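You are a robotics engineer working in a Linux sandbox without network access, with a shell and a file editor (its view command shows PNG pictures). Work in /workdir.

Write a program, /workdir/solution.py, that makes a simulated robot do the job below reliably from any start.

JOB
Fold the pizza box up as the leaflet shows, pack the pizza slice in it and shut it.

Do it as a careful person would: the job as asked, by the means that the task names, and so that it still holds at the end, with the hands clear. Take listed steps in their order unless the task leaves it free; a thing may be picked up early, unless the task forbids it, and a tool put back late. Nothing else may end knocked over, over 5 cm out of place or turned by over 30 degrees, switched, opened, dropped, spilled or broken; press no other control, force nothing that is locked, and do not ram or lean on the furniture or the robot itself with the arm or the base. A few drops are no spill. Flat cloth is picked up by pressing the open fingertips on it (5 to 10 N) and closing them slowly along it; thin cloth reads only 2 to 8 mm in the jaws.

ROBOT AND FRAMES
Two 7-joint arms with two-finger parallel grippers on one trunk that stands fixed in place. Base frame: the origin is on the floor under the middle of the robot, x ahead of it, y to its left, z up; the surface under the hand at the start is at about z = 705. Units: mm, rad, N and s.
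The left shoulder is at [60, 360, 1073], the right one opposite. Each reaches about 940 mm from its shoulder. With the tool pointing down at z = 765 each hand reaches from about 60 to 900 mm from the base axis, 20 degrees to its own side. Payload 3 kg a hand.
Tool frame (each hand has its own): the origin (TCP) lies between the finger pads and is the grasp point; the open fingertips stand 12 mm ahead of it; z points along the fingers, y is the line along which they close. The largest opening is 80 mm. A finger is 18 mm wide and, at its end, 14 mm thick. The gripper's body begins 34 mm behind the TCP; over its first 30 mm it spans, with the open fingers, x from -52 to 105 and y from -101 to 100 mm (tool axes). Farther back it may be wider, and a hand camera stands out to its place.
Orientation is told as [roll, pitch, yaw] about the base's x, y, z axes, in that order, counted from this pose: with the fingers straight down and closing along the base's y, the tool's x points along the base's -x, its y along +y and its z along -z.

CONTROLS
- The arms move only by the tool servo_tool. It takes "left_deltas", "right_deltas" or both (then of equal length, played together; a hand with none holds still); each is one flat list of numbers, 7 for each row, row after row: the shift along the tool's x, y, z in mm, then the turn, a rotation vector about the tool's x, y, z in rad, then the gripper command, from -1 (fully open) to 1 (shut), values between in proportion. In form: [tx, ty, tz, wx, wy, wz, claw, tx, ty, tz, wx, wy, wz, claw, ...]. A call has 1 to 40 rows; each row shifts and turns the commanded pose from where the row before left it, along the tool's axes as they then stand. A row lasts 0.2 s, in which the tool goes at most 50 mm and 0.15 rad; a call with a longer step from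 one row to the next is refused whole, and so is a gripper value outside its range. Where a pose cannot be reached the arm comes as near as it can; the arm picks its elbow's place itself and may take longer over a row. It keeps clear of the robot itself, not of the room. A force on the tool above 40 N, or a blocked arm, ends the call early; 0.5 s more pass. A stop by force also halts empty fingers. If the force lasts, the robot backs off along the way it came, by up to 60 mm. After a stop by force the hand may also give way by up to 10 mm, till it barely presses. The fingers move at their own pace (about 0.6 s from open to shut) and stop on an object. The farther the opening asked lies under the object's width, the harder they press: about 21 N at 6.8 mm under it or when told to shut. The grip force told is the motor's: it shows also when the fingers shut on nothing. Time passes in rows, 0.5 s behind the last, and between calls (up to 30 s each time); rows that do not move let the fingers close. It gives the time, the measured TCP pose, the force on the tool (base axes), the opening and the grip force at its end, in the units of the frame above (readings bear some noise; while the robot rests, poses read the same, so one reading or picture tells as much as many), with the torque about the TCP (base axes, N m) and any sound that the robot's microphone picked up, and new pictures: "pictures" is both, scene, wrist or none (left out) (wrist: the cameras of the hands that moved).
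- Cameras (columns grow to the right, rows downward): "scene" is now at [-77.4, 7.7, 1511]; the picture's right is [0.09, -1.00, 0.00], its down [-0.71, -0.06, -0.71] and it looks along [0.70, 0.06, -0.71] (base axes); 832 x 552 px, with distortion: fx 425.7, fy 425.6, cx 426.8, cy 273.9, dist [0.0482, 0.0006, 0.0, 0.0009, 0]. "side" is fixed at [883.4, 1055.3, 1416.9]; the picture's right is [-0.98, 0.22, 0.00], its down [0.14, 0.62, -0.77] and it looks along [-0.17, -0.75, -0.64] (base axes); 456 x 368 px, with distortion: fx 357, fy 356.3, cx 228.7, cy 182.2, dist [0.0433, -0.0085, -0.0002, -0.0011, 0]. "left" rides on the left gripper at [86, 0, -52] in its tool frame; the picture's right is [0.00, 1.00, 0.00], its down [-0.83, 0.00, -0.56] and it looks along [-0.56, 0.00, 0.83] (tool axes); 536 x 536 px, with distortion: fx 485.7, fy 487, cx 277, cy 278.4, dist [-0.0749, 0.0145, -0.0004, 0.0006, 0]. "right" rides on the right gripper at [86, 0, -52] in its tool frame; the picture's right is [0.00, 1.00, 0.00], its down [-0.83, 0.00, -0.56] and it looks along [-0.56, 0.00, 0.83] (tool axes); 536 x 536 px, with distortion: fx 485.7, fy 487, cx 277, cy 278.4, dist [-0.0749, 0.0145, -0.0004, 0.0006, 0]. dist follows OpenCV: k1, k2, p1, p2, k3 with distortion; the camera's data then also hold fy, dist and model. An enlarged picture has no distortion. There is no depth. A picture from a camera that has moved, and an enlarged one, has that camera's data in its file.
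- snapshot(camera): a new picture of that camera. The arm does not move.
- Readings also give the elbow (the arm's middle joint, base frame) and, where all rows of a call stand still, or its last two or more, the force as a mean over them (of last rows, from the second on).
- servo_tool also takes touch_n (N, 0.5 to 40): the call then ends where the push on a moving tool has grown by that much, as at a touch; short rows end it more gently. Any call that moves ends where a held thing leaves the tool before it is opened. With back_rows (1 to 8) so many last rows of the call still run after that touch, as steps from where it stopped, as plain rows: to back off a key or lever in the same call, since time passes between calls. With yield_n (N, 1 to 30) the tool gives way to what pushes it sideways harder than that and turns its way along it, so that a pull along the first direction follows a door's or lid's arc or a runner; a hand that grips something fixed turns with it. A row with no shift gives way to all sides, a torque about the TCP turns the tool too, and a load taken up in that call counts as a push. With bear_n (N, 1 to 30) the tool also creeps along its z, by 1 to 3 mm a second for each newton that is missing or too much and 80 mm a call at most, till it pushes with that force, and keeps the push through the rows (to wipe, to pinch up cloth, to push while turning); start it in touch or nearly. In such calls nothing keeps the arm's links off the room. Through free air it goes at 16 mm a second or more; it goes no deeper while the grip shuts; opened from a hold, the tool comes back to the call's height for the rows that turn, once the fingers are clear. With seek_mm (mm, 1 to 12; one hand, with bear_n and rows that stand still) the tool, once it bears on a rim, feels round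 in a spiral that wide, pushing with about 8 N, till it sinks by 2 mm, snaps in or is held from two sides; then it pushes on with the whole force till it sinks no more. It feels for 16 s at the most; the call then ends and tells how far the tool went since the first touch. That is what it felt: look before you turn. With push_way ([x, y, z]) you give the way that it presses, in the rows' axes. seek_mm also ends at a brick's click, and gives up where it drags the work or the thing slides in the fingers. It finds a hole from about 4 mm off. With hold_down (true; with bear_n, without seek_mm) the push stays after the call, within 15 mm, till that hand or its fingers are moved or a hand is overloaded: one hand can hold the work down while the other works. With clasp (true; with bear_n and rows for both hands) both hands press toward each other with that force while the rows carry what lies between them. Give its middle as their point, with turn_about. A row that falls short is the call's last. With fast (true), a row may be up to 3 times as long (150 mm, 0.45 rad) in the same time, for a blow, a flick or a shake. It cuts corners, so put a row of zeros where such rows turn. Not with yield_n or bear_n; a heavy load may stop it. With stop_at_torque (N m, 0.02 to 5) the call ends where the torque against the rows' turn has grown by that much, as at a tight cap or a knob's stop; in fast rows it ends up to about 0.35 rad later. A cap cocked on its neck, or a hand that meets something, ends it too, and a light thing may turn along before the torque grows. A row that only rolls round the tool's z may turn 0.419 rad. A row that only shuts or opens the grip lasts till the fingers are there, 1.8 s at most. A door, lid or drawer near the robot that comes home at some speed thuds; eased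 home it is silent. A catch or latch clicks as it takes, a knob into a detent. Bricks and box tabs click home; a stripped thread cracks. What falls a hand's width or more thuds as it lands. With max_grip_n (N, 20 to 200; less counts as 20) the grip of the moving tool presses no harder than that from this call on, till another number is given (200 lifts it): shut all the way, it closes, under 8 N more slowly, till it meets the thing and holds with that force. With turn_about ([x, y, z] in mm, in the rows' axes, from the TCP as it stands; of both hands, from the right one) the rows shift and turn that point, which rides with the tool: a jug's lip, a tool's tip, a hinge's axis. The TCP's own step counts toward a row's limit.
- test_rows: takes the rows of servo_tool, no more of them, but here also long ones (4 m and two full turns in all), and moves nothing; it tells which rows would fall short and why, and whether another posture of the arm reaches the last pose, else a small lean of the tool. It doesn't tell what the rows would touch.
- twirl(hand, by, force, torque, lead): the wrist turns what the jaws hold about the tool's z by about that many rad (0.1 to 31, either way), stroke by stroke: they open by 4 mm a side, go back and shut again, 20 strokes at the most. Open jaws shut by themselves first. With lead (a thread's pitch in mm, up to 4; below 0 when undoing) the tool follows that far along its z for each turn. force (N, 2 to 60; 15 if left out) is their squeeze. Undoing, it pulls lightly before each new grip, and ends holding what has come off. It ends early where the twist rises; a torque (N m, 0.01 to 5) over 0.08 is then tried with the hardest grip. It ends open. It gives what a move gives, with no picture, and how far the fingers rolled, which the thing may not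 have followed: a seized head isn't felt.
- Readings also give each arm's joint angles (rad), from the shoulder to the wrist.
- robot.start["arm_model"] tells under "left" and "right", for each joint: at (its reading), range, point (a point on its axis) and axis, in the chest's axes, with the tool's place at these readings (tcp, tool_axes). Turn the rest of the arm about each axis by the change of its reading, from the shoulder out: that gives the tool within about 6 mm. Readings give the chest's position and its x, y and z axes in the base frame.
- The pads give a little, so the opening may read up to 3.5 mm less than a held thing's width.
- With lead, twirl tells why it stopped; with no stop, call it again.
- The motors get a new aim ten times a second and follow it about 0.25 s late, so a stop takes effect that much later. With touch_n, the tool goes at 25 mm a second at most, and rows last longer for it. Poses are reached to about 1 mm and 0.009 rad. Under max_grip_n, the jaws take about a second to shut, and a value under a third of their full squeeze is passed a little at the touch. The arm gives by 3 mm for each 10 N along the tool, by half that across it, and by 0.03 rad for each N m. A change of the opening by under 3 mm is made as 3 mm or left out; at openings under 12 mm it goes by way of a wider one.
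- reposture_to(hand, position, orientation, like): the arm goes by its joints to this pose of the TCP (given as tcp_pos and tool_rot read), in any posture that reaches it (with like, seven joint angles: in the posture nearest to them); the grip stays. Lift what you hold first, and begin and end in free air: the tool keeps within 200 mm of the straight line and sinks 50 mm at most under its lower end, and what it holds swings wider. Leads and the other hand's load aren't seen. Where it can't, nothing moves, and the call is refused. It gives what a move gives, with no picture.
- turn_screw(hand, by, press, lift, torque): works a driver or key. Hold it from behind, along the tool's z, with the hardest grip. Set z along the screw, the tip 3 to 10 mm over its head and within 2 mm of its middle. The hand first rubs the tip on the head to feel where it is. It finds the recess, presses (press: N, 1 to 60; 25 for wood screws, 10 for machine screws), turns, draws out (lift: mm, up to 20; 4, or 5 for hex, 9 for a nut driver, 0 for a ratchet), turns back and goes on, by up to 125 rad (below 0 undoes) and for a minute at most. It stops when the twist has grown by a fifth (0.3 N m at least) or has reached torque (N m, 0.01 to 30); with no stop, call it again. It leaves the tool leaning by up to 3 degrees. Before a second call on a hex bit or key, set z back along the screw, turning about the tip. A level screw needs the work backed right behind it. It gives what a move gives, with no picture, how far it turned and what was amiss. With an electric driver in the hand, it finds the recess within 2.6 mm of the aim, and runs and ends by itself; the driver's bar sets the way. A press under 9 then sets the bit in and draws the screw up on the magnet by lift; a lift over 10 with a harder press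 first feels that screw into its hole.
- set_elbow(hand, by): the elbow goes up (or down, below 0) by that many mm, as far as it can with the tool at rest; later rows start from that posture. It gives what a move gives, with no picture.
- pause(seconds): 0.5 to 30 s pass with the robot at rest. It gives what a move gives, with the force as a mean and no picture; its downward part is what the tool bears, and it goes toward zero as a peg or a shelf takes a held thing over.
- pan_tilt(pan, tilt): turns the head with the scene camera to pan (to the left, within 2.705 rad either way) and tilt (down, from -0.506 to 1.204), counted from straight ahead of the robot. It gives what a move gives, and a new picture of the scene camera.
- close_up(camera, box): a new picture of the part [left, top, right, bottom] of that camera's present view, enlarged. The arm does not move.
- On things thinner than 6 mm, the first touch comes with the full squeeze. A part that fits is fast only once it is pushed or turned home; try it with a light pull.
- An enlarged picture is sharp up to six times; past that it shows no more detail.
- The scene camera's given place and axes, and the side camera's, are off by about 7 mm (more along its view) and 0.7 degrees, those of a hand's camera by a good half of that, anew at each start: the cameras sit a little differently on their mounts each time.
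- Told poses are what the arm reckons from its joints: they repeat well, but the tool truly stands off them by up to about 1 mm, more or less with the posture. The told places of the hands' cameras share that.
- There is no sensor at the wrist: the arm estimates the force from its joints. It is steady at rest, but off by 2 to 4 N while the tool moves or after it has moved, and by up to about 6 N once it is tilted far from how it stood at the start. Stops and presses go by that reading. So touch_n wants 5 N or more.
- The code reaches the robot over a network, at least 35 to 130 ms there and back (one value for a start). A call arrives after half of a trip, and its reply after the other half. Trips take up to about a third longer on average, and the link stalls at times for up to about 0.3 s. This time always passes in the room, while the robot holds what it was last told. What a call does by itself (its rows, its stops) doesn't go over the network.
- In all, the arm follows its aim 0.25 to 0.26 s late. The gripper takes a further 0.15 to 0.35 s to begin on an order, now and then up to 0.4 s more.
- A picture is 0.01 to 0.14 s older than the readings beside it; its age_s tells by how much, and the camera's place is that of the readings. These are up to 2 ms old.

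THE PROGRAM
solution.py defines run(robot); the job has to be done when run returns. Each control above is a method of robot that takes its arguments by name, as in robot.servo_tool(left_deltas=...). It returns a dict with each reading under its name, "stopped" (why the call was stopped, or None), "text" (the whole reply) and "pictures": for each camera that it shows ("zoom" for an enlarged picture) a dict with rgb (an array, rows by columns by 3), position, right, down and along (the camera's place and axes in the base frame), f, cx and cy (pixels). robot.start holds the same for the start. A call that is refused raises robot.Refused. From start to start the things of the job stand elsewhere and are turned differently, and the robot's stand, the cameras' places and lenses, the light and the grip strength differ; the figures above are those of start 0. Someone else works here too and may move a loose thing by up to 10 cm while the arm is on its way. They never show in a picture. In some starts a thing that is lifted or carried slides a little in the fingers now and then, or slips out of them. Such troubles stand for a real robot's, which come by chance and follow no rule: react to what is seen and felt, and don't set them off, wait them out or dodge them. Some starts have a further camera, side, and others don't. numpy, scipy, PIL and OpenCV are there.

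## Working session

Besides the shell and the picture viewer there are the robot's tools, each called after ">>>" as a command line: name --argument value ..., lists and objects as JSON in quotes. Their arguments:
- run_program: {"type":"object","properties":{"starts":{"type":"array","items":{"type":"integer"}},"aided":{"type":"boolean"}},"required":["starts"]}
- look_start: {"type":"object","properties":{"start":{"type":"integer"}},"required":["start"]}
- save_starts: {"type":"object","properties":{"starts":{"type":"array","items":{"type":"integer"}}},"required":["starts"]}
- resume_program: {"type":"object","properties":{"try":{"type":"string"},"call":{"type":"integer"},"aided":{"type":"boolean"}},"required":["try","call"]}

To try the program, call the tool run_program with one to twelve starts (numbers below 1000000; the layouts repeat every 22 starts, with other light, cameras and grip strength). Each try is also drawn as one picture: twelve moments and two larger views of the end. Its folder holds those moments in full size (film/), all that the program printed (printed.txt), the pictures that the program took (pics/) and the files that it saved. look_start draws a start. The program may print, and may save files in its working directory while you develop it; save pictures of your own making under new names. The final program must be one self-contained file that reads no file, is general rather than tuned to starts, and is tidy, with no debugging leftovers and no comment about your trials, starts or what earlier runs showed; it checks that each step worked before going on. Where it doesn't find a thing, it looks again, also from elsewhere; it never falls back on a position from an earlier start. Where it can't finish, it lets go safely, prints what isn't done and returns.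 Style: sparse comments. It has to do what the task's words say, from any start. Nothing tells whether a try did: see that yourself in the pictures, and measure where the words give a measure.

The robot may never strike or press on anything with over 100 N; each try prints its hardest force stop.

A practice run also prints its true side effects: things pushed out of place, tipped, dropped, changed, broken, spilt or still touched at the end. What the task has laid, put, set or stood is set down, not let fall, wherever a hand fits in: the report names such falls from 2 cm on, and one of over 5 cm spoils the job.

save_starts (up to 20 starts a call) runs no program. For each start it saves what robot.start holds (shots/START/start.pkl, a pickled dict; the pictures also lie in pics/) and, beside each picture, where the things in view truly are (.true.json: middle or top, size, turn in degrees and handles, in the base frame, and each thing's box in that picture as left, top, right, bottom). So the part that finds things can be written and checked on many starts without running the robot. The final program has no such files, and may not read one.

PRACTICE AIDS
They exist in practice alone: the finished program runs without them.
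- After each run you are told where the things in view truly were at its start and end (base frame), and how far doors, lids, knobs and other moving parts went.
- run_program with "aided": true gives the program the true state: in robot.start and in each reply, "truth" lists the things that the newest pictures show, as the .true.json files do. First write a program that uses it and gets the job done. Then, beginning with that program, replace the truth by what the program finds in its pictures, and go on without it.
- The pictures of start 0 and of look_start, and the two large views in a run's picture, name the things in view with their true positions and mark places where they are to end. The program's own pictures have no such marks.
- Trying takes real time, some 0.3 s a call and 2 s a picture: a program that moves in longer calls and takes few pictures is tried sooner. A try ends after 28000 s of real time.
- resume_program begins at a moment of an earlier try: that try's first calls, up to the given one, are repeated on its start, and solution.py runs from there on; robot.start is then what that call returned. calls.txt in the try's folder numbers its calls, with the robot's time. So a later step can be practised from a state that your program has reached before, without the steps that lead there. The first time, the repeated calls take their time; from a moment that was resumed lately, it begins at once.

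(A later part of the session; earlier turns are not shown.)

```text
truly, at the start (base frame, mm): pizza box middle [637.0, 255.0, 706.0], turned 14.0 degrees; pizza slice middle [630.0, -77.0, 726.0], turned -93.0 degrees; pizza box inside top [637.0, 257.0, 708.0], turned 14.0 degrees; pizza box left lid wing middle [497.0, 433.0, 706.0], turned to 0.0 degrees (shut 90.0, open 0.0); pizza box lid middle [589.0, 452.0, 706.0], turned to 0.0 degrees (shut 90.0, open 0.0); pizza box left back ear middle [511.0, 327.0, 706.0], turned to 0.0 degrees (shut 90.0, open 0.0); pizza box lid flap middle [567.0, 543.0, 706.0], turned to 0.0 degrees (shut 90.0, open 0.0); pizza box back wall middle [613.0, 356.0, 706.0], turned to -0.0 degrees (shut 90.0, open 0.0); pizza plate middle [635.0, -77.0, 714.0], turned -93.0 degrees; pizza box right lid wing middle [680.0, 477.0, 706.0], turned to 0.0 degrees (shut 90.0, open 0.0); pizza box left side middle [534.0, 230.0, 706.0], turned to -0.0 degrees (shut 90.0, open 0.0); pizza box inner wall middle [677.0, 91.0, 706.0], turned to -0.0 degrees (shut 90.0, open 0.0); pizza box right back ear middle [716.0, 378.0, 706.0], turned to 0.0 degrees (shut 90.0, open 0.0); pizza box wall top middle [670.0, 122.0, 706.0], turned to -0.0 degrees (shut 90.0, open 0.0); pizza box front wall middle [662.0, 154.0, 706.0], turned to -0.0 degrees (shut 90.0, open 0.0); pizza box left front ear middle [558.0, 133.0, 706.0], turned to -0.0 degrees (shut 90.0, open 0.0)
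truly, at the end (base frame, mm): pizza box middle [565.0, 132.0, 706.0], turned 6.0 degrees; pizza slice middle [567.0, 134.0, 724.0], turned -83.0 degrees; pizza box inside top [565.0, 134.0, 708.0], turned 6.0 degrees; pizza box wall top middle [573.0, 62.0, 766.0], turned to 85.5 degrees (shut 90.0, open 0.0); pizza box front wall middle [573.0, 58.0, 736.0], turned to 89.5 degrees (shut 90.0, open 0.0); pizza box inner wall middle [573.0, 66.0, 737.0], turned to 93.8 degrees (shut 90.0, open 0.0); pizza plate middle [635.0, -77.0, 714.0], turned -93.0 degrees; pizza box lid flap middle [572.0, 70.0, 738.0], turned to 86.7 degrees (shut 90.0, open 0.0); pizza box left front ear middle [526.0, 57.0, 736.0], turned to 89.6 degrees (shut 90.0, open 0.0); pizza box back wall middle [557.0, 207.0, 736.0], turned to 87.9 degrees (shut 90.0, open 0.0); pizza box lid middle [564.0, 139.0, 764.0], turned to 93.2 degrees (shut 90.0, open 0.0); pizza box left back ear middle [510.0, 198.0, 736.0], turned to 89.5 degrees (shut 90.0, open 0.0); pizza box right back ear middle [604.0, 208.0, 736.0], turned to 89.5 degrees (shut 90.0, open 0.0); pizza box right lid wing middle [635.0, 144.0, 742.0], turned to 94.6 degrees (shut 90.0, open 0.0); pizza box left lid wing middle [494.0, 129.0, 742.0], turned to 92.3 degrees (shut 90.0, open 0.0); pizza box right side middle [641.0, 141.0, 736.0], turned to 89.6 degrees (shut 90.0, open 0.0)
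truly, parts that move: pizza box left lid wing turns from 90 (shut) to 0 (open) degrees: 0 at the start, 0 to 159.5 on the way, 92.3 at the end; pizza box lid turns from 90 (shut) to 0 (open) degrees: 0 at the start, -1.9 to 93.2 on the way, 93.2 at the end; pizza box left back ear turns from 90 (shut) to 0 (open) degrees: 0 at the start, -31.4 to 147.6 on the way, 89.5 at the end; pizza box lid flap turns from 90 (shut) to 0 (open) degrees: 0 at the start, 0 to 117.5 on the way, 86.7 at the end; pizza box back wall turns from 90 (shut) to 0 (open) degrees: -0 at the start, -3.1 to 90.4 on the way, 87.9 at the end; pizza box right lid wing turns from 90 (shut) to 0 (open) degrees: 0 at the start, 0 to 159.7 on the way, 94.6 at the end; pizza box left side turns from 90 (shut) to 0 (open) degrees: -0 at the start, -1 to 149.3 on the way, 89.6 at the end; pizza box inner wall turns from 90 (shut) to 0 (open) degrees: -0 at the start, -0 to 131.4 on the way, 93.8 at the end
The box is folded, packed and shut.

start 248: the program ran to its end; ended at 871 s after 369 calls; force stops 0; side effects: none; picture: runs/084_start248/film.png
truly, at the start (base frame, mm): pizza box middle [727.0, 214.0, 706.0], turned 19.0 degrees; pizza slice middle [752.0, -138.0, 726.0], turned -75.0 degrees; pizza box inside top [727.0, 216.0, 708.0], turned 19.0 degrees; pizza box left lid wing middle [571.0, 377.0, 706.0], turned to 0.0 degrees (shut 90.0, open 0.0); pizza box lid middle [661.0, 405.0, 706.0], turned to 0.0 degrees (shut 90.0, open 0.0); pizza box left back ear middle [594.0, 274.0, 706.0], turned to 0.0 degrees (shut 90.0, open 0.0); pizza box back wall middle [693.0, 312.0, 706.0], turned to -0.0 degrees (shut 90.0, open 0.0); pizza box lid flap middle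 [630.0, 493.0, 706.0], turned to 0.0 degrees (shut 90.0, open 0.0); pizza box right lid wing middle [749.0, 439.0, 706.0], turned to 0.0 degrees (shut 90.0, open 0.0); pizza box left side middle [627.0, 179.0, 706.0], turned to -0.0 degrees (shut 90.0, open 0.0); pizza box right back ear middle [795.0, 343.0, 706.0], turned to 0.0 degrees (shut 90.0, open 0.0); pizza box right side middle [828.0, 249.0, 706.0], turned to -0.0 degrees (shut 90.0, open 0.0); pizza box left front ear middle [660.0, 85.0, 706.0], turned to -0.0 degrees (shut 90.0, open 0.0); pizza box front wall middle [761.0, 116.0, 706.0], turned to -0.0 degrees (shut 90.0, open 0.0); pizza plate middle [756.0, -137.0, 714.0], turned -75.0 degrees; pizza box wall top middle [772.0, 85.0, 706.0], turned to -0.0 degrees (shut 90.0, open 0.0)
truly, at the end (base frame, mm): pizza box middle [642.0, 63.0, 706.0], turned 6.0 degrees; pizza slice middle [641.0, 66.0, 724.0], turned -84.0 degrees; pizza box inside top [642.0, 65.0, 708.0], turned 6.0 degrees; pizza box wall top middle [649.0, -7.0, 765.0], turned to 90.7 degrees (shut 90.0, open 0.0); pizza box front wall middle [649.0, -11.0, 736.0], turned to 89.5 degrees (shut 90.0, open 0.0); pizza box inner wall middle [649.0, -4.0, 736.0], turned to 88.6 degrees (shut 90.0, open 0.0); pizza box lid flap middle [648.0, 1.0, 736.0], turned to 86.1 degrees (shut 90.0, open 0.0); pizza box right front ear middle [696.0, -3.0, 736.0], turned to 89.6 degrees (shut 90.0, open 0.0); pizza box left front ear middle [602.0, -12.0, 736.0], turned to 89.6 degrees (shut 90.0, open 0.0); pizza plate middle [756.0, -137.0, 714.0], turned -75.0 degrees; pizza box back wall middle [635.0, 138.0, 736.0], turned to 88.0 degrees (shut 90.0, open 0.0); pizza box right back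 ear middle [682.0, 139.0, 736.0], turned to 89.5 degrees (shut 90.0, open 0.0); pizza box left back ear middle [588.0, 129.0, 736.0], turned to 89.5 degrees (shut 90.0, open 0.0); pizza box lid middle [641.0, 70.0, 763.0], turned to 93.8 degrees (shut 90.0, open 0.0); pizza box right lid wing middle [711.0, 74.0, 741.0], turned to 95.2 degrees (shut 90.0, open 0.0); pizza box left lid wing middle [571.0, 61.0, 741.0], turned to 92.6 degrees (shut 90.0, open 0.0)
truly, parts that move: pizza box left lid wing turns from 90 (shut) to 0 (open) degrees: 0 at the start, 0 to 160.1 on the way, 92.6 at the end; pizza box lid turns from 90 (shut) to 0 (open) degrees: 0 at the start, -0.9 to 93.8 on the way, 93.8 at the end; pizza box left back ear turns from 90 (shut) to 0 (open) degrees: 0 at the start, -28.9 to 147.9 on the way, 89.5 at the end; pizza box back wall turns from 90 (shut) to 0 (open) degrees: -0 at the start, -1.7 to 90.4 on the way, 88 at the end; pizza box lid flap turns from 90 (shut) to 0 (open) degrees: 0 at the start, 0 to 114.7 on the way, 86.1 at the end; pizza box right lid wing turns from 90 (shut) to 0 (open) degrees: 0 at the start, 0 to 160.9 on the way, 95.2 at the end; pizza box left side turns from 90 (shut) to 0 (open) degrees: -0 at the start, -1.6 to 148.7 on the way, 89.6 at the end; pizza box right back ear turns from 90 (shut) to 0 (open) degrees: 0 at the start, -27.8 to 147.6 on the way, 89.5 at the end
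The box is folded, packed and shut.

start 249: the program ran to its end; ended at 856 s after 380 calls; force stops 0; side effects: none; picture: runs/084_start249/film.png
truly, at the start (base frame, mm): pizza box middle [654.0, 172.0, 706.0], turned -20.0 degrees; pizza slice middle [665.0, -188.0, 726.0], turned -89.0 degrees; pizza box inside top [654.0, 174.0, 708.0], turned -20.0 degrees; pizza box left back ear middle [588.0, 302.0, 706.0], turned to 0.0 degrees (shut 90.0, open 0.0); pizza box left lid wing middle [634.0, 397.0, 706.0], turned to 0.0 degrees (shut 90.0, open 0.0); pizza box back wall middle [689.0, 270.0, 706.0], turned to -0.0 degrees (shut 90.0, open 0.0); pizza box lid middle [722.0, 362.0, 706.0], turned to 0.0 degrees (shut 90.0, open 0.0); pizza box left side middle [554.0, 208.0, 706.0], turned to -0.0 degrees (shut 90.0, open 0.0); pizza box inner wall middle [597.0, 13.0, 706.0], turned to -0.0 degrees (shut 90.0, open 0.0); pizza plate middle [669.0, -188.0, 714.0], turned -89.0 degrees; pizza box lid flap middle [754.0, 451.0, 706.0], turned to 0.0 degrees (shut 90.0, open 0.0); pizza box wall top middle [608.0, 43.0, 706.0], turned to -0.0 degrees (shut 90.0, open 0.0); pizza box right lid wing middle [812.0, 334.0, 706.0], turned to 0.0 degrees (shut 90.0, open 0.0); pizza box right back ear middle [787.0, 231.0, 706.0], turned to 0.0 degrees (shut 90.0, open 0.0); pizza box front wall middle [619.0, 74.0, 706.0], turned to -0.0 degrees (shut 90.0, open 0.0); pizza box left front ear middle [520.0, 114.0, 706.0], turned to -0.0 degrees (shut 90.0, open 0.0)
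truly, at the end (base frame, mm): pizza box middle [588.0, 81.0, 706.0], turned 5.0 degrees; pizza slice middle [588.0, 82.0, 724.0], turned -85.0 degrees; pizza box inside top [588.0, 82.0, 708.0], turned 5.0 degrees; pizza box wall top middle [594.0, 10.0, 766.0], turned to 85.9 degrees (shut 90.0, open 0.0); pizza box front wall middle [594.0, 7.0, 736.0], turned to 89.5 degrees (shut 90.0, open 0.0); pizza box inner wall middle [594.0, 14.0, 737.0], turned to 93.4 degrees (shut 90.0, open 0.0); pizza box lid flap middle [593.0, 18.0, 736.0], turned to 85.9 degrees (shut 90.0, open 0.0); pizza box left front ear middle [547.0, 6.0, 736.0], turned to 89.6 degrees (shut 90.0, open 0.0); pizza box back wall middle [581.0, 155.0, 736.0], turned to 88.0 degrees (shut 90.0, open 0.0); pizza plate middle [669.0, -188.0, 714.0], turned -89.0 degrees; pizza box right back ear middle [629.0, 155.0, 736.0], turned to 89.5 degrees (shut 90.0, open 0.0); pizza box left back ear middle [535.0, 147.0, 736.0], turned to 89.5 degrees (shut 90.0, open 0.0); pizza box lid middle [587.0, 88.0, 763.0], turned to 93.9 degrees (shut 90.0, open 0.0); pizza box left lid wing middle [517.0, 79.0, 741.0], turned to 92.6 degrees (shut 90.0, open 0.0); pizza box right lid wing middle [658.0, 91.0, 741.0], turned to 93.8 degrees (shut 90.0, open 0.0); pizza box left side middle [511.0, 74.0, 736.0], turned to 89.6 degrees (shut 90.0, open 0.0)
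truly, parts that move: pizza box left back ear turns from 90 (shut) to 0 (open) degrees: 0 at the start, -29.1 to 147.7 on the way, 89.5 at the end; pizza box left lid wing turns from 90 (shut) to 0 (open) degrees: 0 at the start, 0 to 161 on the way, 92.6 at the end; pizza box back wall turns from 90 (shut) to 0 (open) degrees: -0 at the start, -1 to 90.4 on the way, 88 at the end; pizza box lid turns from 90 (shut) to 0 (open) degrees: 0 at the start, -0.7 to 93.9 on the way, 93.9 at the end; pizza box left side turns from 90 (shut) to 0 (open) degrees: -0 at the start, -0 to 148.7 on the way, 89.6 at the end; pizza box inner wall turns from 90 (shut) to 0 (open) degrees: -0 at the start, -0 to 129.5 on the way, 93.4 at the end; pizza box lid flap turns from 90 (shut) to 0 (open) degrees: 0 at the start, 0 to 117.4 on the way, 85.9 at the end; pizza box wall top turns from 90 (shut) to 0 (open) degrees: -0 at the start, -0.2 to 88.9 on the way, 85.9 at the end
The box is folded, packed and shut.

start 250: the program ran to its end; ended at 954 s after 439 calls; force stops 0; side effects: none; picture: runs/084_start250/film.png
truly, at the start (base frame, mm): pizza box middle [630.0, 131.0, 706.0], turned 10.0 degrees; pizza slice middle [586.0, -232.0, 726.0], turned -85.0 degrees; pizza box inside top [630.0, 133.0, 708.0], turned 10.0 degrees; pizza box left back ear middle [508.0, 212.0, 706.0], turned to 0.0 degrees (shut 90.0, open 0.0); pizza box left lid wing middle [502.0, 318.0, 706.0], turned to 0.0 degrees (shut 90.0, open 0.0); pizza box left side middle [525.0, 113.0, 706.0], turned to -0.0 degrees (shut 90.0, open 0.0); pizza box back wall middle [612.0, 234.0, 706.0], turned to -0.0 degrees (shut 90.0, open 0.0); pizza plate middle [590.0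, -232.0, 714.0], turned -85.0 degrees; pizza box lid middle [595.0, 331.0, 706.0], turned to 0.0 degrees (shut 90.0, open 0.0); pizza box left front ear middle [543.0, 15.0, 706.0], turned to -0.0 degrees (shut 90.0, open 0.0); pizza box lid flap middle [579.0, 423.0, 706.0], turned to 0.0 degrees (shut 90.0, open 0.0); pizza box right back ear middle [717.0, 248.0, 706.0], turned to 0.0 degrees (shut 90.0, open 0.0); pizza box front wall middle [648.0, 29.0, 706.0], turned to -0.0 degrees (shut 90.0, open 0.0); pizza box right lid wing middle [688.0, 350.0, 706.0], turned to 0.0 degrees (shut 90.0, open 0.0); pizza box right side middle [735.0, 150.0, 706.0], turned to -0.0 degrees (shut 90.0, open 0.0); coffee mill middle [740.0, -520.0, 788.0], turned -90.0 degrees
truly, at the end (base frame, mm): pizza box middle [568.0, 80.0, 706.0], turned 5.0 degrees; pizza box inside top [568.0, 82.0, 708.0], turned 5.0 degrees; pizza box wall top middle [574.0, 9.0, 765.0], turned to 90.7 degrees (shut 90.0, open 0.0); pizza box front wall middle [574.0, 6.0, 736.0], turned to 89.5 degrees (shut 90.0, open 0.0); pizza box lid flap middle [573.0, 17.0, 739.0], turned to 87.1 degrees (shut 90.0, open 0.0); pizza box inner wall middle [574.0, 13.0, 736.0], turned to 88.6 degrees (shut 90.0, open 0.0); pizza box right front ear middle [621.0, 13.0, 736.0], turned to 89.6 degrees (shut 90.0, open 0.0); pizza box left front ear middle [527.0, 5.0, 736.0], turned to 89.6 degrees (shut 90.0, open 0.0); pizza box back wall middle [561.0, 155.0, 736.0], turned to 87.9 degrees (shut 90.0, open 0.0); pizza box lid middle [567.0, 87.0, 765.0], turned to 92.7 degrees (shut 90.0, open 0.0); pizza box left back ear middle [515.0, 146.0, 736.0], turned to 89.5 degrees (shut 90.0, open 0.0);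 pizza box right back ear middle [609.0, 155.0, 736.0], turned to 89.5 degrees (shut 90.0, open 0.0); pizza plate middle [590.0, -232.0, 714.0], turned -85.0 degrees; pizza box right lid wing middle [637.0, 90.0, 743.0], turned to 95.2 degrees (shut 90.0, open 0.0); pizza box left lid wing middle [497.0, 78.0, 742.0], turned to 92.3 degrees (shut 90.0, open 0.0); pizza box right side middle [644.0, 87.0, 736.0], turned to 89.9 degrees (shut 90.0, open 0.0)
truly, parts that move: pizza box left back ear turns from 90 (shut) to 0 (open) degrees: 0 at the start, -27.8 to 148.2 on the way, 89.5 at the end; pizza box left lid wing turns from 90 (shut) to 0 (open) degrees: 0 at the start, 0 to 159.5 on the way, 92.3 at the end; pizza box left side turns from 90 (shut) to 0 (open) degrees: -0 at the start, -0 to 148 on the way, 89.8 at the end; pizza box back wall turns from 90 (shut) to 0 (open) degrees: -0 at the start, -3.1 to 90.4 on the way, 87.9 at the end; pizza box lid turns from 90 (shut) to 0 (open) degrees: 0 at the start, -0.9 to 92.7 on the way, 92.7 at the end; pizza box left front ear turns from 90 (shut) to 0 (open) degrees: -0 at the start, -27.7 to 144.8 on the way, 89.6 at the end; pizza box lid flap turns from 90 (shut) to 0 (open) degrees: 0 at the start, 0 to 117.1 on the way, 87.1 at the end; pizza box right back ear turns from 90 (shut) to 0 (open) degrees: 0 at the start, -28.1 to 146.8 on the way, 89.5 at the end
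The box is folded, packed and shut.

start 251: the program ran to its end; ended at 876 s after 374 calls; force stops 0; side effects: none; picture: runs/084_start251/film.png
truly, at the start (base frame, mm): pizza box middle [669.0, 197.0, 706.0], turned -13.0 degrees; pizza slice middle [666.0, -186.0, 726.0], turned -92.0 degrees; pizza box inside top [670.0, 199.0, 708.0], turned -13.0 degrees; pizza box left side middle [566.0, 221.0, 706.0], turned to -0.0 degrees (shut 90.0, open 0.0); pizza box left back ear middle [588.0, 319.0, 706.0], turned to 0.0 degrees (shut 90.0, open 0.0); pizza box left front ear middle [544.0, 123.0, 706.0], turned to -0.0 degrees (shut 90.0, open 0.0); pizza box left lid wing middle [623.0, 419.0, 706.0], turned to 0.0 degrees (shut 90.0, open 0.0); pizza box back wall middle [692.0, 299.0, 706.0], turned to -0.0 degrees (shut 90.0, open 0.0); pizza plate middle [670.0, -186.0, 714.0], turned -92.0 degrees; pizza box inner wall middle [632.0, 32.0, 706.0], turned to -0.0 degrees (shut 90.0, open 0.0); pizza box front wall middle [646.0, 96.0, 706.0], turned to -0.0 degrees (shut 90.0, open 0.0); pizza box lid middle [714.0, 395.0, 706.0], turned to 0.0 degrees (shut 90.0, open 0.0); pizza box wall top middle [639.0, 64.0, 706.0], turned to -0.0 degrees (shut 90.0, open 0.0); pizza box right side middle [773.0, 174.0, 706.0], turned to -0.0 degrees (shut 90.0, open 0.0); pizza box right back ear middle [795.0, 271.0, 706.0], turned to 0.0 degrees (shut 90.0, open 0.0); pizza box lid flap middle [735.0, 486.0, 706.0], turned to 0.0 degrees (shut 90.0, open 0.0)
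truly, at the end (base frame, mm): pizza box middle [587.0, 78.0, 706.0], turned 4.0 degrees; pizza slice middle [586.0, 80.0, 724.0], turned -84.0 degrees; pizza box inside top [587.0, 80.0, 708.0], turned 4.0 degrees; pizza box wall top middle [593.0, 8.0, 766.0], turned to 86.1 degrees (shut 90.0, open 0.0); pizza box front wall middle [593.0, 4.0, 736.0], turned to 89.5 degrees (shut 90.0, open 0.0); pizza box inner wall middle [592.0, 11.0, 737.0], turned to 93.2 degrees (shut 90.0, open 0.0); pizza box lid flap middle [592.0, 16.0, 738.0], turned to 86.6 degrees (shut 90.0, open 0.0); pizza box right front ear middle [640.0, 11.0, 736.0], turned to 89.6 degrees (shut 90.0, open 0.0); pizza box left front ear middle [546.0, 4.0, 736.0], turned to 89.6 degrees (shut 90.0, open 0.0); pizza plate middle [670.0, -186.0, 714.0], turned -92.0 degrees; pizza box back wall middle [582.0, 153.0, 736.0], turned to 87.9 degrees (shut 90.0, open 0.0); pizza box lid middle [587.0, 85.0, 764.0], turned to 93.3 degrees (shut 90.0, open 0.0); pizza box left back ear middle [535.0, 146.0, 736.0], turned to 89.5 degrees (shut 90.0, open 0.0); pizza box right back ear middle [629.0, 153.0, 736.0], turned to 89.5 degrees (shut 90.0, open 0.0); pizza box right lid wing middle [657.0, 88.0, 742.0], turned to 94.5 degrees (shut 90.0, open 0.0); pizza box left lid wing middle [516.0, 77.0, 742.0], turned to 92.4 degrees (shut 90.0, open 0.0)
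truly, parts that move: pizza box left side turns from 90 (shut) to 0 (open) degrees: -0 at the start, -0.2 to 148.6 on the way, 89.6 at the end; pizza box left back ear turns from 90 (shut) to 0 (open) degrees: 0 at the start, -28.4 to 147.6 on the way, 89.5 at the end; pizza box left front ear turns from 90 (shut) to 0 (open) degrees: -0 at the start, -28 to 144.9 on the way, 89.6 at the end; pizza box left lid wing turns from 90 (shut) to 0 (open) degrees: 0 at the start, 0 to 159.9 on the way, 92.4 at the end; pizza box back wall turns from 90 (shut) to 0 (open) degrees: -0 at the start, -2 to 90.4 on the way, 87.9 at the end; pizza box inner wall turns from 90 (shut) to 0 (open) degrees: -0 at the start, -0 to 130.1 on the way, 93.2 at the end; pizza box front wall turns from 90 (shut) to 0 (open) degrees: -0 at the start, -3 to 90.5 on the way, 89.5 at the end; pizza box lid turns from 90 (shut) to 0 (open) degrees: 0 at the start, -2.5 to 93.3 on the way, 93.3 at the end
The box is folded, packed and shut.

start 252: the program ran to its end; ended at 1033 s after 515 calls; force stops 0; side effects: none; picture: runs/084_start252/film.png
truly, at the start (base frame, mm): pizza box middle [609.0, 229.0, 706.0], turned 5.0 degrees; pizza slice middle [569.0, -84.0, 726.0], turned -86.0 degrees; pizza box inside top [609.0, 230.0, 708.0], turned 5.0 degrees; pizza box left back ear middle [494.0, 318.0, 706.0], turned to 0.0 degrees (shut 90.0, open 0.0); pizza box back wall middle [599.0, 332.0, 706.0], turned to -0.0 degrees (shut 90.0, open 0.0); pizza box left side middle [503.0, 219.0, 706.0], turned to -0.0 degrees (shut 90.0, open 0.0); pizza box left lid wing middle [496.0, 424.0, 706.0], turned to 0.0 degrees (shut 90.0, open 0.0); pizza box lid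 middle [590.0, 430.0, 706.0], turned to 0.0 degrees (shut 90.0, open 0.0); pizza plate middle [573.0, -84.0, 714.0], turned -86.0 degrees; pizza box right back ear middle [705.0, 338.0, 706.0], turned to 0.0 degrees (shut 90.0, open 0.0); coffee mill crank middle [740.0, -437.0, 903.0], turned to 0.0 degrees (shut 0.0, open 360.0); pizza box right side middle [715.0, 239.0, 706.0], turned to -0.0 degrees (shut 90.0, open 0.0); pizza box left front ear middle [513.0, 119.0, 706.0], turned to -0.0 degrees (shut 90.0, open 0.0); pizza box right lid wing middle [683.0, 442.0, 706.0], turned to 0.0 degrees (shut 90.0, open 0.0); pizza box front wall middle [619.0, 125.0, 706.0], turned to -0.0 degrees (shut 90.0, open 0.0); coffee mill middle [740.0, -370.0, 788.0], turned -90.0 degrees
truly, at the end (base frame, mm): pizza box middle [563.0, 132.0, 706.0], turned 6.0 degrees; pizza box inside top [563.0, 133.0, 708.0], turned 6.0 degrees; pizza box wall top middle [571.0, 61.0, 766.0], turned to 85.9 degrees (shut 90.0, open 0.0); pizza plate middle [573.0, -84.0, 714.0], turned -86.0 degrees; pizza box front wall middle [571.0, 58.0, 736.0], turned to 89.5 degrees (shut 90.0, open 0.0); pizza box lid flap middle [570.0, 69.0, 739.0], turned to 87.3 degrees (shut 90.0, open 0.0); pizza box inner wall middle [570.0, 65.0, 737.0], turned to 93.3 degrees (shut 90.0, open 0.0); pizza box back wall middle [555.0, 206.0, 736.0], turned to 87.9 degrees (shut 90.0, open 0.0); pizza box lid middle [563.0, 139.0, 765.0], turned to 92.6 degrees (shut 90.0, open 0.0); pizza box left lid wing middle [492.0, 128.0, 743.0], turned to 90.5 degrees (shut 90.0, open 0.0); pizza box right lid wing middle [634.0, 143.0, 743.0], turned to 92.7 degrees (shut 90.0, open 0.0); pizza box left side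 middle [487.0, 124.0, 736.0], turned to 89.4 degrees (shut 90.0, open 0.0); pizza box right side middle [640.0, 140.0, 736.0], turned to 89.4 degrees (shut 90.0, open 0.0); coffee mill crank middle [740.0, -437.0, 903.0], turned to 0.0 degrees (shut 0.0, open 360.0); coffee mill middle [740.0, -370.0, 788.0], turned -90.0 degrees; coffee mill drawer middle [718.0, -370.0, 737.0], slid to 0.0 (shut 0.0, open 75.0)
truly, parts that move: pizza box left back ear turns from 90 (shut) to 0 (open) degrees: 0 at the start, -27.7 to 147.9 on the way, 89.5 at the end; pizza box back wall turns from 90 (shut) to 0 (open) degrees: -0 at the start, -1.6 to 90.4 on the way, 87.9 at the end; pizza box left side turns from 90 (shut) to 0 (open) degrees: -0 at the start, -0 to 147.9 on the way, 89.4 at the end; pizza box left lid wing turns from 90 (shut) to 0 (open) degrees: 0 at the start, 0 to 155.2 on the way, 90.5 at the end; pizza box lid turns from 90 (shut) to 0 (open) degrees: 0 at the start, -2.3 to 92.6 on the way, 92.6 at the end; pizza box right back ear turns from 90 (shut) to 0 (open) degrees: 0 at the start, -28.1 to 147.6 on the way, 89.5 at the end; coffee mill crank turns from 0 (shut) to 360 (open) degrees: 0 at the start, 0 to 0 on the way, 0 at the end; pizza box right side turns from 90 (shut) to 0 (open) degrees: -0 at the start, -0 to 148.5 on the way, 89.4 at the end
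  the panel has stayed at -0 degrees
  the panel has stayed at -0 degrees
  the panel has stayed at -0 degrees
The box is folded, packed and shut.

start 253: the program ran to its end; ended at 852 s after 370 calls; force stops 0; side effects: none; picture: runs/084_start253/film.png
truly, at the start (base frame, mm): pizza box middle [656.0, 188.0, 706.0], turned -5.0 degrees; pizza slice middle [664.0, -178.0, 726.0], turned -74.0 degrees; pizza box inside top [656.0, 189.0, 708.0], turned -5.0 degrees; pizza plate middle [669.0, -177.0, 714.0], turned -74.0 degrees; pizza box left back ear middle [559.0, 297.0, 706.0], turned to 0.0 degrees (shut 90.0, open 0.0); pizza box left side middle [550.0, 197.0, 706.0], turned to -0.0 degrees (shut 90.0, open 0.0); pizza box inner wall middle [641.0, 19.0, 706.0], turned to -0.0 degrees (shut 90.0, open 0.0); pizza box left lid wing middle [580.0, 401.0, 706.0], turned to 0.0 degrees (shut 90.0, open 0.0); pizza box left front ear middle [541.0, 97.0, 706.0], turned to -0.0 degrees (shut 90.0, open 0.0); pizza box wall top middle [644.0, 52.0, 706.0], turned to -0.0 degrees (shut 90.0, open 0.0); pizza box back wall middle [665.0, 291.0, 706.0], turned to -0.0 degrees (shut 90.0, open 0.0); pizza box front wall middle [647.0, 84.0, 706.0], turned to -0.0 degrees (shut 90.0, open 0.0); pizza box lid middle [674.0, 389.0, 706.0], turned to 0.0 degrees (shut 90.0, open 0.0); coffee mill crank middle [790.0, -537.0, 903.0], turned to 0.0 degrees (shut 0.0, open 360.0); coffee mill drawer middle [768.0, -470.0, 737.0], slid to 0.0 (shut 0.0, open 75.0); coffee mill middle [790.0, -470.0, 788.0], turned -90.0 degrees
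truly, at the end (base frame, mm): pizza box middle [588.0, 78.0, 706.0], turned 7.0 degrees; pizza box inside top [588.0, 80.0, 708.0], turned 7.0 degrees; pizza box wall top middle [597.0, 8.0, 766.0], turned to 86.6 degrees (shut 90.0, open 0.0); pizza box front wall middle [597.0, 4.0, 736.0], turned to 89.5 degrees (shut 90.0, open 0.0); pizza box inner wall middle [596.0, 12.0, 737.0], turned to 92.7 degrees (shut 90.0, open 0.0); pizza box lid flap middle [596.0, 16.0, 739.0], turned to 87.1 degrees (shut 90.0, open 0.0); pizza plate middle [669.0, -177.0, 714.0], turned -74.0 degrees; pizza box back wall middle [578.0, 153.0, 736.0], turned to 87.9 degrees (shut 90.0, open 0.0); pizza box lid middle [587.0, 85.0, 765.0], turned to 92.8 degrees (shut 90.0, open 0.0); pizza box left lid wing middle [517.0, 73.0, 742.0], turned to 92.6 degrees (shut 90.0, open 0.0); pizza box right lid wing middle [657.0, 91.0, 742.0], turned to 93.2 degrees (shut 90.0, open 0.0); pizza box left side middle [512.0, 69.0, 736.0], turned to 89.4 degrees (shut 90.0, open 0.0); pizza box right side middle [664.0, 88.0, 736.0], turned to 89.4 degrees (shut 90.0, open 0.0)
truly, parts that move: pizza box left back ear turns from 90 (shut) to 0 (open) degrees: 0 at the start, -27.8 to 147.5 on the way, 89.5 at the end; pizza box left side turns from 90 (shut) to 0 (open) degrees: -0 at the start, -0.1 to 148.4 on the way, 89.4 at the end; pizza box inner wall turns from 90 (shut) to 0 (open) degrees: -0 at the start, -0 to 131.8 on the way, 92.7 at the end; pizza box left lid wing turns from 90 (shut) to 0 (open) degrees: 0 at the start, 0 to 158.5 on the way, 92.6 at the end; pizza box left front ear turns from 90 (shut) to 0 (open) degrees: -0 at the start, -27.8 to 145.7 on the way,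 89.6 at the end; pizza box wall top turns from 90 (shut) to 0 (open) degrees: -0 at the start, -0.2 to 89.2 on the way, 86.6 at the end; pizza box back wall turns from 90 (shut) to 0 (open) degrees: -0 at the start, -1.5 to 90.4 on the way, 87.9 at the end; pizza box front wall turns from 90 (shut) to 0 (open) degrees: -0 at the start, -2.8 to 90.5 on the way, 89.5 at the end
The box is folded, packed and shut.

start 254: the program ran to its end; ended at 905 s after 399 calls; force stops 0; side effects: none; picture: runs/084_start254/film.png
truly, at the start (base frame, mm): pizza box middle [601.0, 223.0, 706.0], turned 26.0 degrees; pizza slice middle [560.0, -74.0, 726.0], turned -89.0 degrees; pizza box inside top [601.0, 225.0, 708.0], turned 26.0 degrees; pizza box left back ear middle [463.0, 268.0, 706.0], turned to 0.0 degrees (shut 90.0, open 0.0); pizza box left lid wing middle [428.0, 368.0, 706.0], turned to 0.0 degrees (shut 90.0, open 0.0); pizza box back wall middle [557.0, 317.0, 706.0], turned to -0.0 degrees (shut 90.0, open 0.0); pizza box lid middle [514.0, 406.0, 706.0], turned to 0.0 degrees (shut 90.0, open 0.0); pizza box left side middle [506.0, 177.0, 706.0], turned to -0.0 degrees (shut 90.0, open 0.0); pizza box right back ear middle [654.0, 359.0, 706.0], turned to 0.0 degrees (shut 90.0, open 0.0); pizza box lid flap middle [474.0, 490.0, 706.0], turned to 0.0 degrees (shut 90.0, open 0.0); pizza box right lid wing middle [598.0, 449.0, 706.0], turned to 0.0 degrees (shut 90.0, open 0.0); pizza plate middle [565.0, -74.0, 714.0], turned -89.0 degrees; pizza box right side middle [697.0, 269.0, 706.0], turned to -0.0 degrees (shut 90.0, open 0.0); pizza box left front ear middle [549.0, 87.0, 706.0], turned to -0.0 degrees (shut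 90.0, open 0.0); pizza box front wall middle [646.0, 130.0, 706.0], turned to -0.0 degrees (shut 90.0, open 0.0); pizza box wall top middle [660.0, 100.0, 706.0], turned to -0.0 degrees (shut 90.0, open 0.0)
truly, at the end (base frame, mm): pizza box middle [559.0, 146.0, 706.0], turned 5.0 degrees; pizza box inside top [558.0, 148.0, 708.0], turned 5.0 degrees; pizza box wall top middle [565.0, 75.0, 766.0], turned to 90.4 degrees (shut 90.0, open 0.0); pizza plate middle [565.0, -74.0, 714.0], turned -89.0 degrees; pizza box front wall middle [565.0, 72.0, 736.0], turned to 89.5 degrees (shut 90.0, open 0.0); pizza box inner wall middle [564.0, 79.0, 736.0], turned to 88.9 degrees (shut 90.0, open 0.0); pizza box left front ear middle [518.0, 71.0, 736.0], turned to 89.6 degrees (shut 90.0, open 0.0); pizza box right front ear middle [612.0, 79.0, 736.0], turned to 89.6 degrees (shut 90.0, open 0.0); pizza box lid flap middle [564.0, 83.0, 735.0], turned to 85.9 degrees (shut 90.0, open 0.0); pizza box back wall middle [552.0, 221.0, 736.0], turned to 88.5 degrees (shut 90.0, open 0.0); pizza box left back ear middle [505.0, 213.0, 736.0], turned to 89.5 degrees (shut 90.0, open 0.0); pizza box right back ear middle [600.0, 221.0, 736.0], turned to 89.8 degrees (shut 90.0, open 0.0); pizza box lid middle [558.0, 153.0, 762.0], turned to 94.0 degrees (shut 90.0, open 0.0); pizza box left lid wing middle [487.0, 144.0, 740.0], turned to 92.2 degrees (shut 90.0, open 0.0); pizza box right lid wing middle [628.0, 156.0, 740.0], turned to 94.9 degrees (shut 90.0, open 0.0); pizza box left side middle [482.0, 140.0, 736.0], turned to 89.6 degrees (shut 90.0, open 0.0)
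truly, parts that move: pizza box left back ear turns from 90 (shut) to 0 (open) degrees: 0 at the start, -27.7 to 148.6 on the way, 89.5 at the end; pizza box left lid wing turns from 90 (shut) to 0 (open) degrees: 0 at the start, 0 to 159.4 on the way, 92.2 at the end; pizza box back wall turns from 90 (shut) to 0 (open) degrees: -0 at the start, -4.4 to 90.4 on the way, 88.5 at the end; pizza box lid turns from 90 (shut) to 0 (open) degrees: 0 at the start, -0.8 to 94 on the way, 94 at the end; pizza box left side turns from 90 (shut) to 0 (open) degrees: -0 at the start, -0 to 147.9 on the way, 89.6 at the end; pizza box right back ear turns from 90 (shut) to 0 (open) degrees: 0 at the start, -27.4 to 146.8 on the way, 89.8 at the end; pizza box lid flap turns from 90 (shut) to 0 (open) degrees: 0 at the start, 0 to 115.5 on the way, 85.9 at the end; pizza box right lid wing turns from 90 (shut) to 0 (open) degrees: 0 at the start, 0 to 159.9 on the way, 94.9 at the end
The box is folded, packed and shut.

start 255: the program ran to its end; ended at 843 s after 363 calls; force stops 0; side effects: none; picture: runs/084_start255/film.png
truly, at the start (base frame, mm): pizza box middle [589.0, 66.0, 706.0], turned 26.0 degrees; pizza slice middle [584.0, -278.0, 726.0], turned -76.0 degrees; pizza box inside top [588.0, 67.0, 708.0], turned 26.0 degrees; pizza box lid middle [500.0, 247.0, 706.0], turned to 0.0 degrees (shut 90.0, open 0.0); pizza plate middle [588.0, -276.0, 714.0], turned -76.0 degrees; pizza box back wall middle [543.0, 159.0, 706.0], turned to -0.0 degrees (shut 90.0, open 0.0); pizza box left lid wing middle [414.0, 209.0, 706.0], turned to 0.0 degrees (shut 90.0, open 0.0); pizza box right lid wing middle [583.0, 292.0, 706.0], turned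 to 0.0 degrees (shut 90.0, open 0.0); pizza box lid flap middle [458.0, 332.0, 706.0], turned to 0.0 degrees (shut 90.0, open 0.0); pizza box left back ear middle [450.0, 109.0, 706.0], turned to 0.0 degrees (shut 90.0, open 0.0); pizza box right back ear middle [640.0, 202.0, 706.0], turned to 0.0 degrees (shut 90.0, open 0.0); pizza box left front ear middle [538.0, -71.0, 706.0], turned to -0.0 degrees (shut 90.0, open 0.0); pizza box inner wall middle [663.0, -86.0, 706.0], turned to -0.0 degrees (shut 90.0, open 0.0); pizza box left side middle [494.0, 19.0, 706.0], turned to -0.0 degrees (shut 90.0, open 0.0); pizza box wall top middle [649.0, -57.0, 706.0], turned to -0.0 degrees (shut 90.0, open 0.0); pizza box right side middle [684.0, 113.0, 706.0], turned to -0.0 degrees (shut 90.0, open 0.0)
truly, at the end (base frame, mm): pizza box inside top [569.0, 78.0, 708.0], turned 5.0 degrees; pizza box wall top middle [576.0, 6.0, 765.0], turned to 90.5 degrees (shut 90.0, open 0.0); pizza box front wall middle [576.0, 2.0, 736.0], turned to 89.5 degrees (shut 90.0, open 0.0); pizza box lid flap middle [575.0, 14.0, 741.0], turned to 87.8 degrees (shut 90.0, open 0.0); pizza box inner wall middle [576.0, 9.0, 736.0], turned to 88.8 degrees (shut 90.0, open 0.0); pizza box back wall middle [563.0, 151.0, 736.0], turned to 87.9 degrees (shut 90.0, open 0.0); pizza box lid middle [569.0, 84.0, 766.0], turned to 92.0 degrees (shut 90.0, open 0.0); pizza plate middle [588.0, -276.0, 714.0], turned -76.0 degrees; pizza box left lid wing middle [498.0, 74.0, 743.0], turned to 92.1 degrees (shut 90.0, open 0.0); pizza box right lid wing middle [639.0, 86.0, 743.0], turned to 94.2 degrees (shut 90.0, open 0.0); pizza box left side middle [493.0, 70.0, 736.0], turned to 89.3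 degrees (shut 90.0, open 0.0); pizza box right side middle [646.0, 83.0, 736.0], turned to 89.3 degrees (shut 90.0, open 0.0); pizza box leaflet middle [951.0, 343.0, 838.0], turned -89.0 degrees
truly, parts that move: pizza box lid turns from 90 (shut) to 0 (open) degrees: 0 at the start, -0.3 to 92 on the way, 92 at the end; pizza box back wall turns from 90 (shut) to 0 (open) degrees: -0 at the start, -1.5 to 90.4 on the way, 87.9 at the end; pizza box left lid wing turns from 90 (shut) to 0 (open) degrees: 0 at the start, 0 to 159.1 on the way, 92.1 at the end; pizza box right lid wing turns from 90 (shut) to 0 (open) degrees: 0 at the start, 0 to 158.7 on the way, 94.2 at the end; pizza box lid flap turns from 90 (shut) to 0 (open) degrees: 0 at the start, 0 to 118.8 on the way, 87.8 at the end; pizza box left back ear turns from 90 (shut) to 0 (open) degrees: 0 at the start, -27.8 to 147.8 on the way, 89.5 at the end; pizza box right back ear turns from 90 (shut) to 0 (open) degrees: 0 at the start, -27.8 to 147.5 on the way, 89.5 at the end; pizza box left front ear turns from 90 (shut) to 0 (open) degrees: -0 at the start, -27.8 to 145.1 on the way, 89.6 at the end
The box is folded, packed and shut.
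```

```bash
cd /workdir; cat dev/m3.py; python3 dev/m3.py 084; cat runs/084_start252/printed.txt
```

```text
import sys,glob
from PIL import Image, ImageDraw
ds=sorted(glob.glob(f'runs/{sys.argv[1]}_start*')); S=262; n=6
W=Image.new('RGB',(n*S,-(-len(ds)//n)*2*S))
for i,d in enumerate(ds):
    for j,h in enumerate(('right','left')):
        f=sorted(glob.glob(f'{d}/pics/*_{h}.png'))[-1]
        im=Image.open(f).convert('RGB').crop((90,90,460,460)).resize((S,S),Image.LANCZOS); ImageDraw.Draw(im).text((5,5),d[9:]+' '+f.split('/')[-1][:-4],fill=(0,255,255)); W.paste(im,(i%n*S,(i//n*2+j)*S))
W.save('/tmp/c.png')
  the panel has stayed at -0 degrees
  the panel has stayed at -0 degrees
  the panel has stayed at -0 degrees
The box is folded, packed and shut.
```

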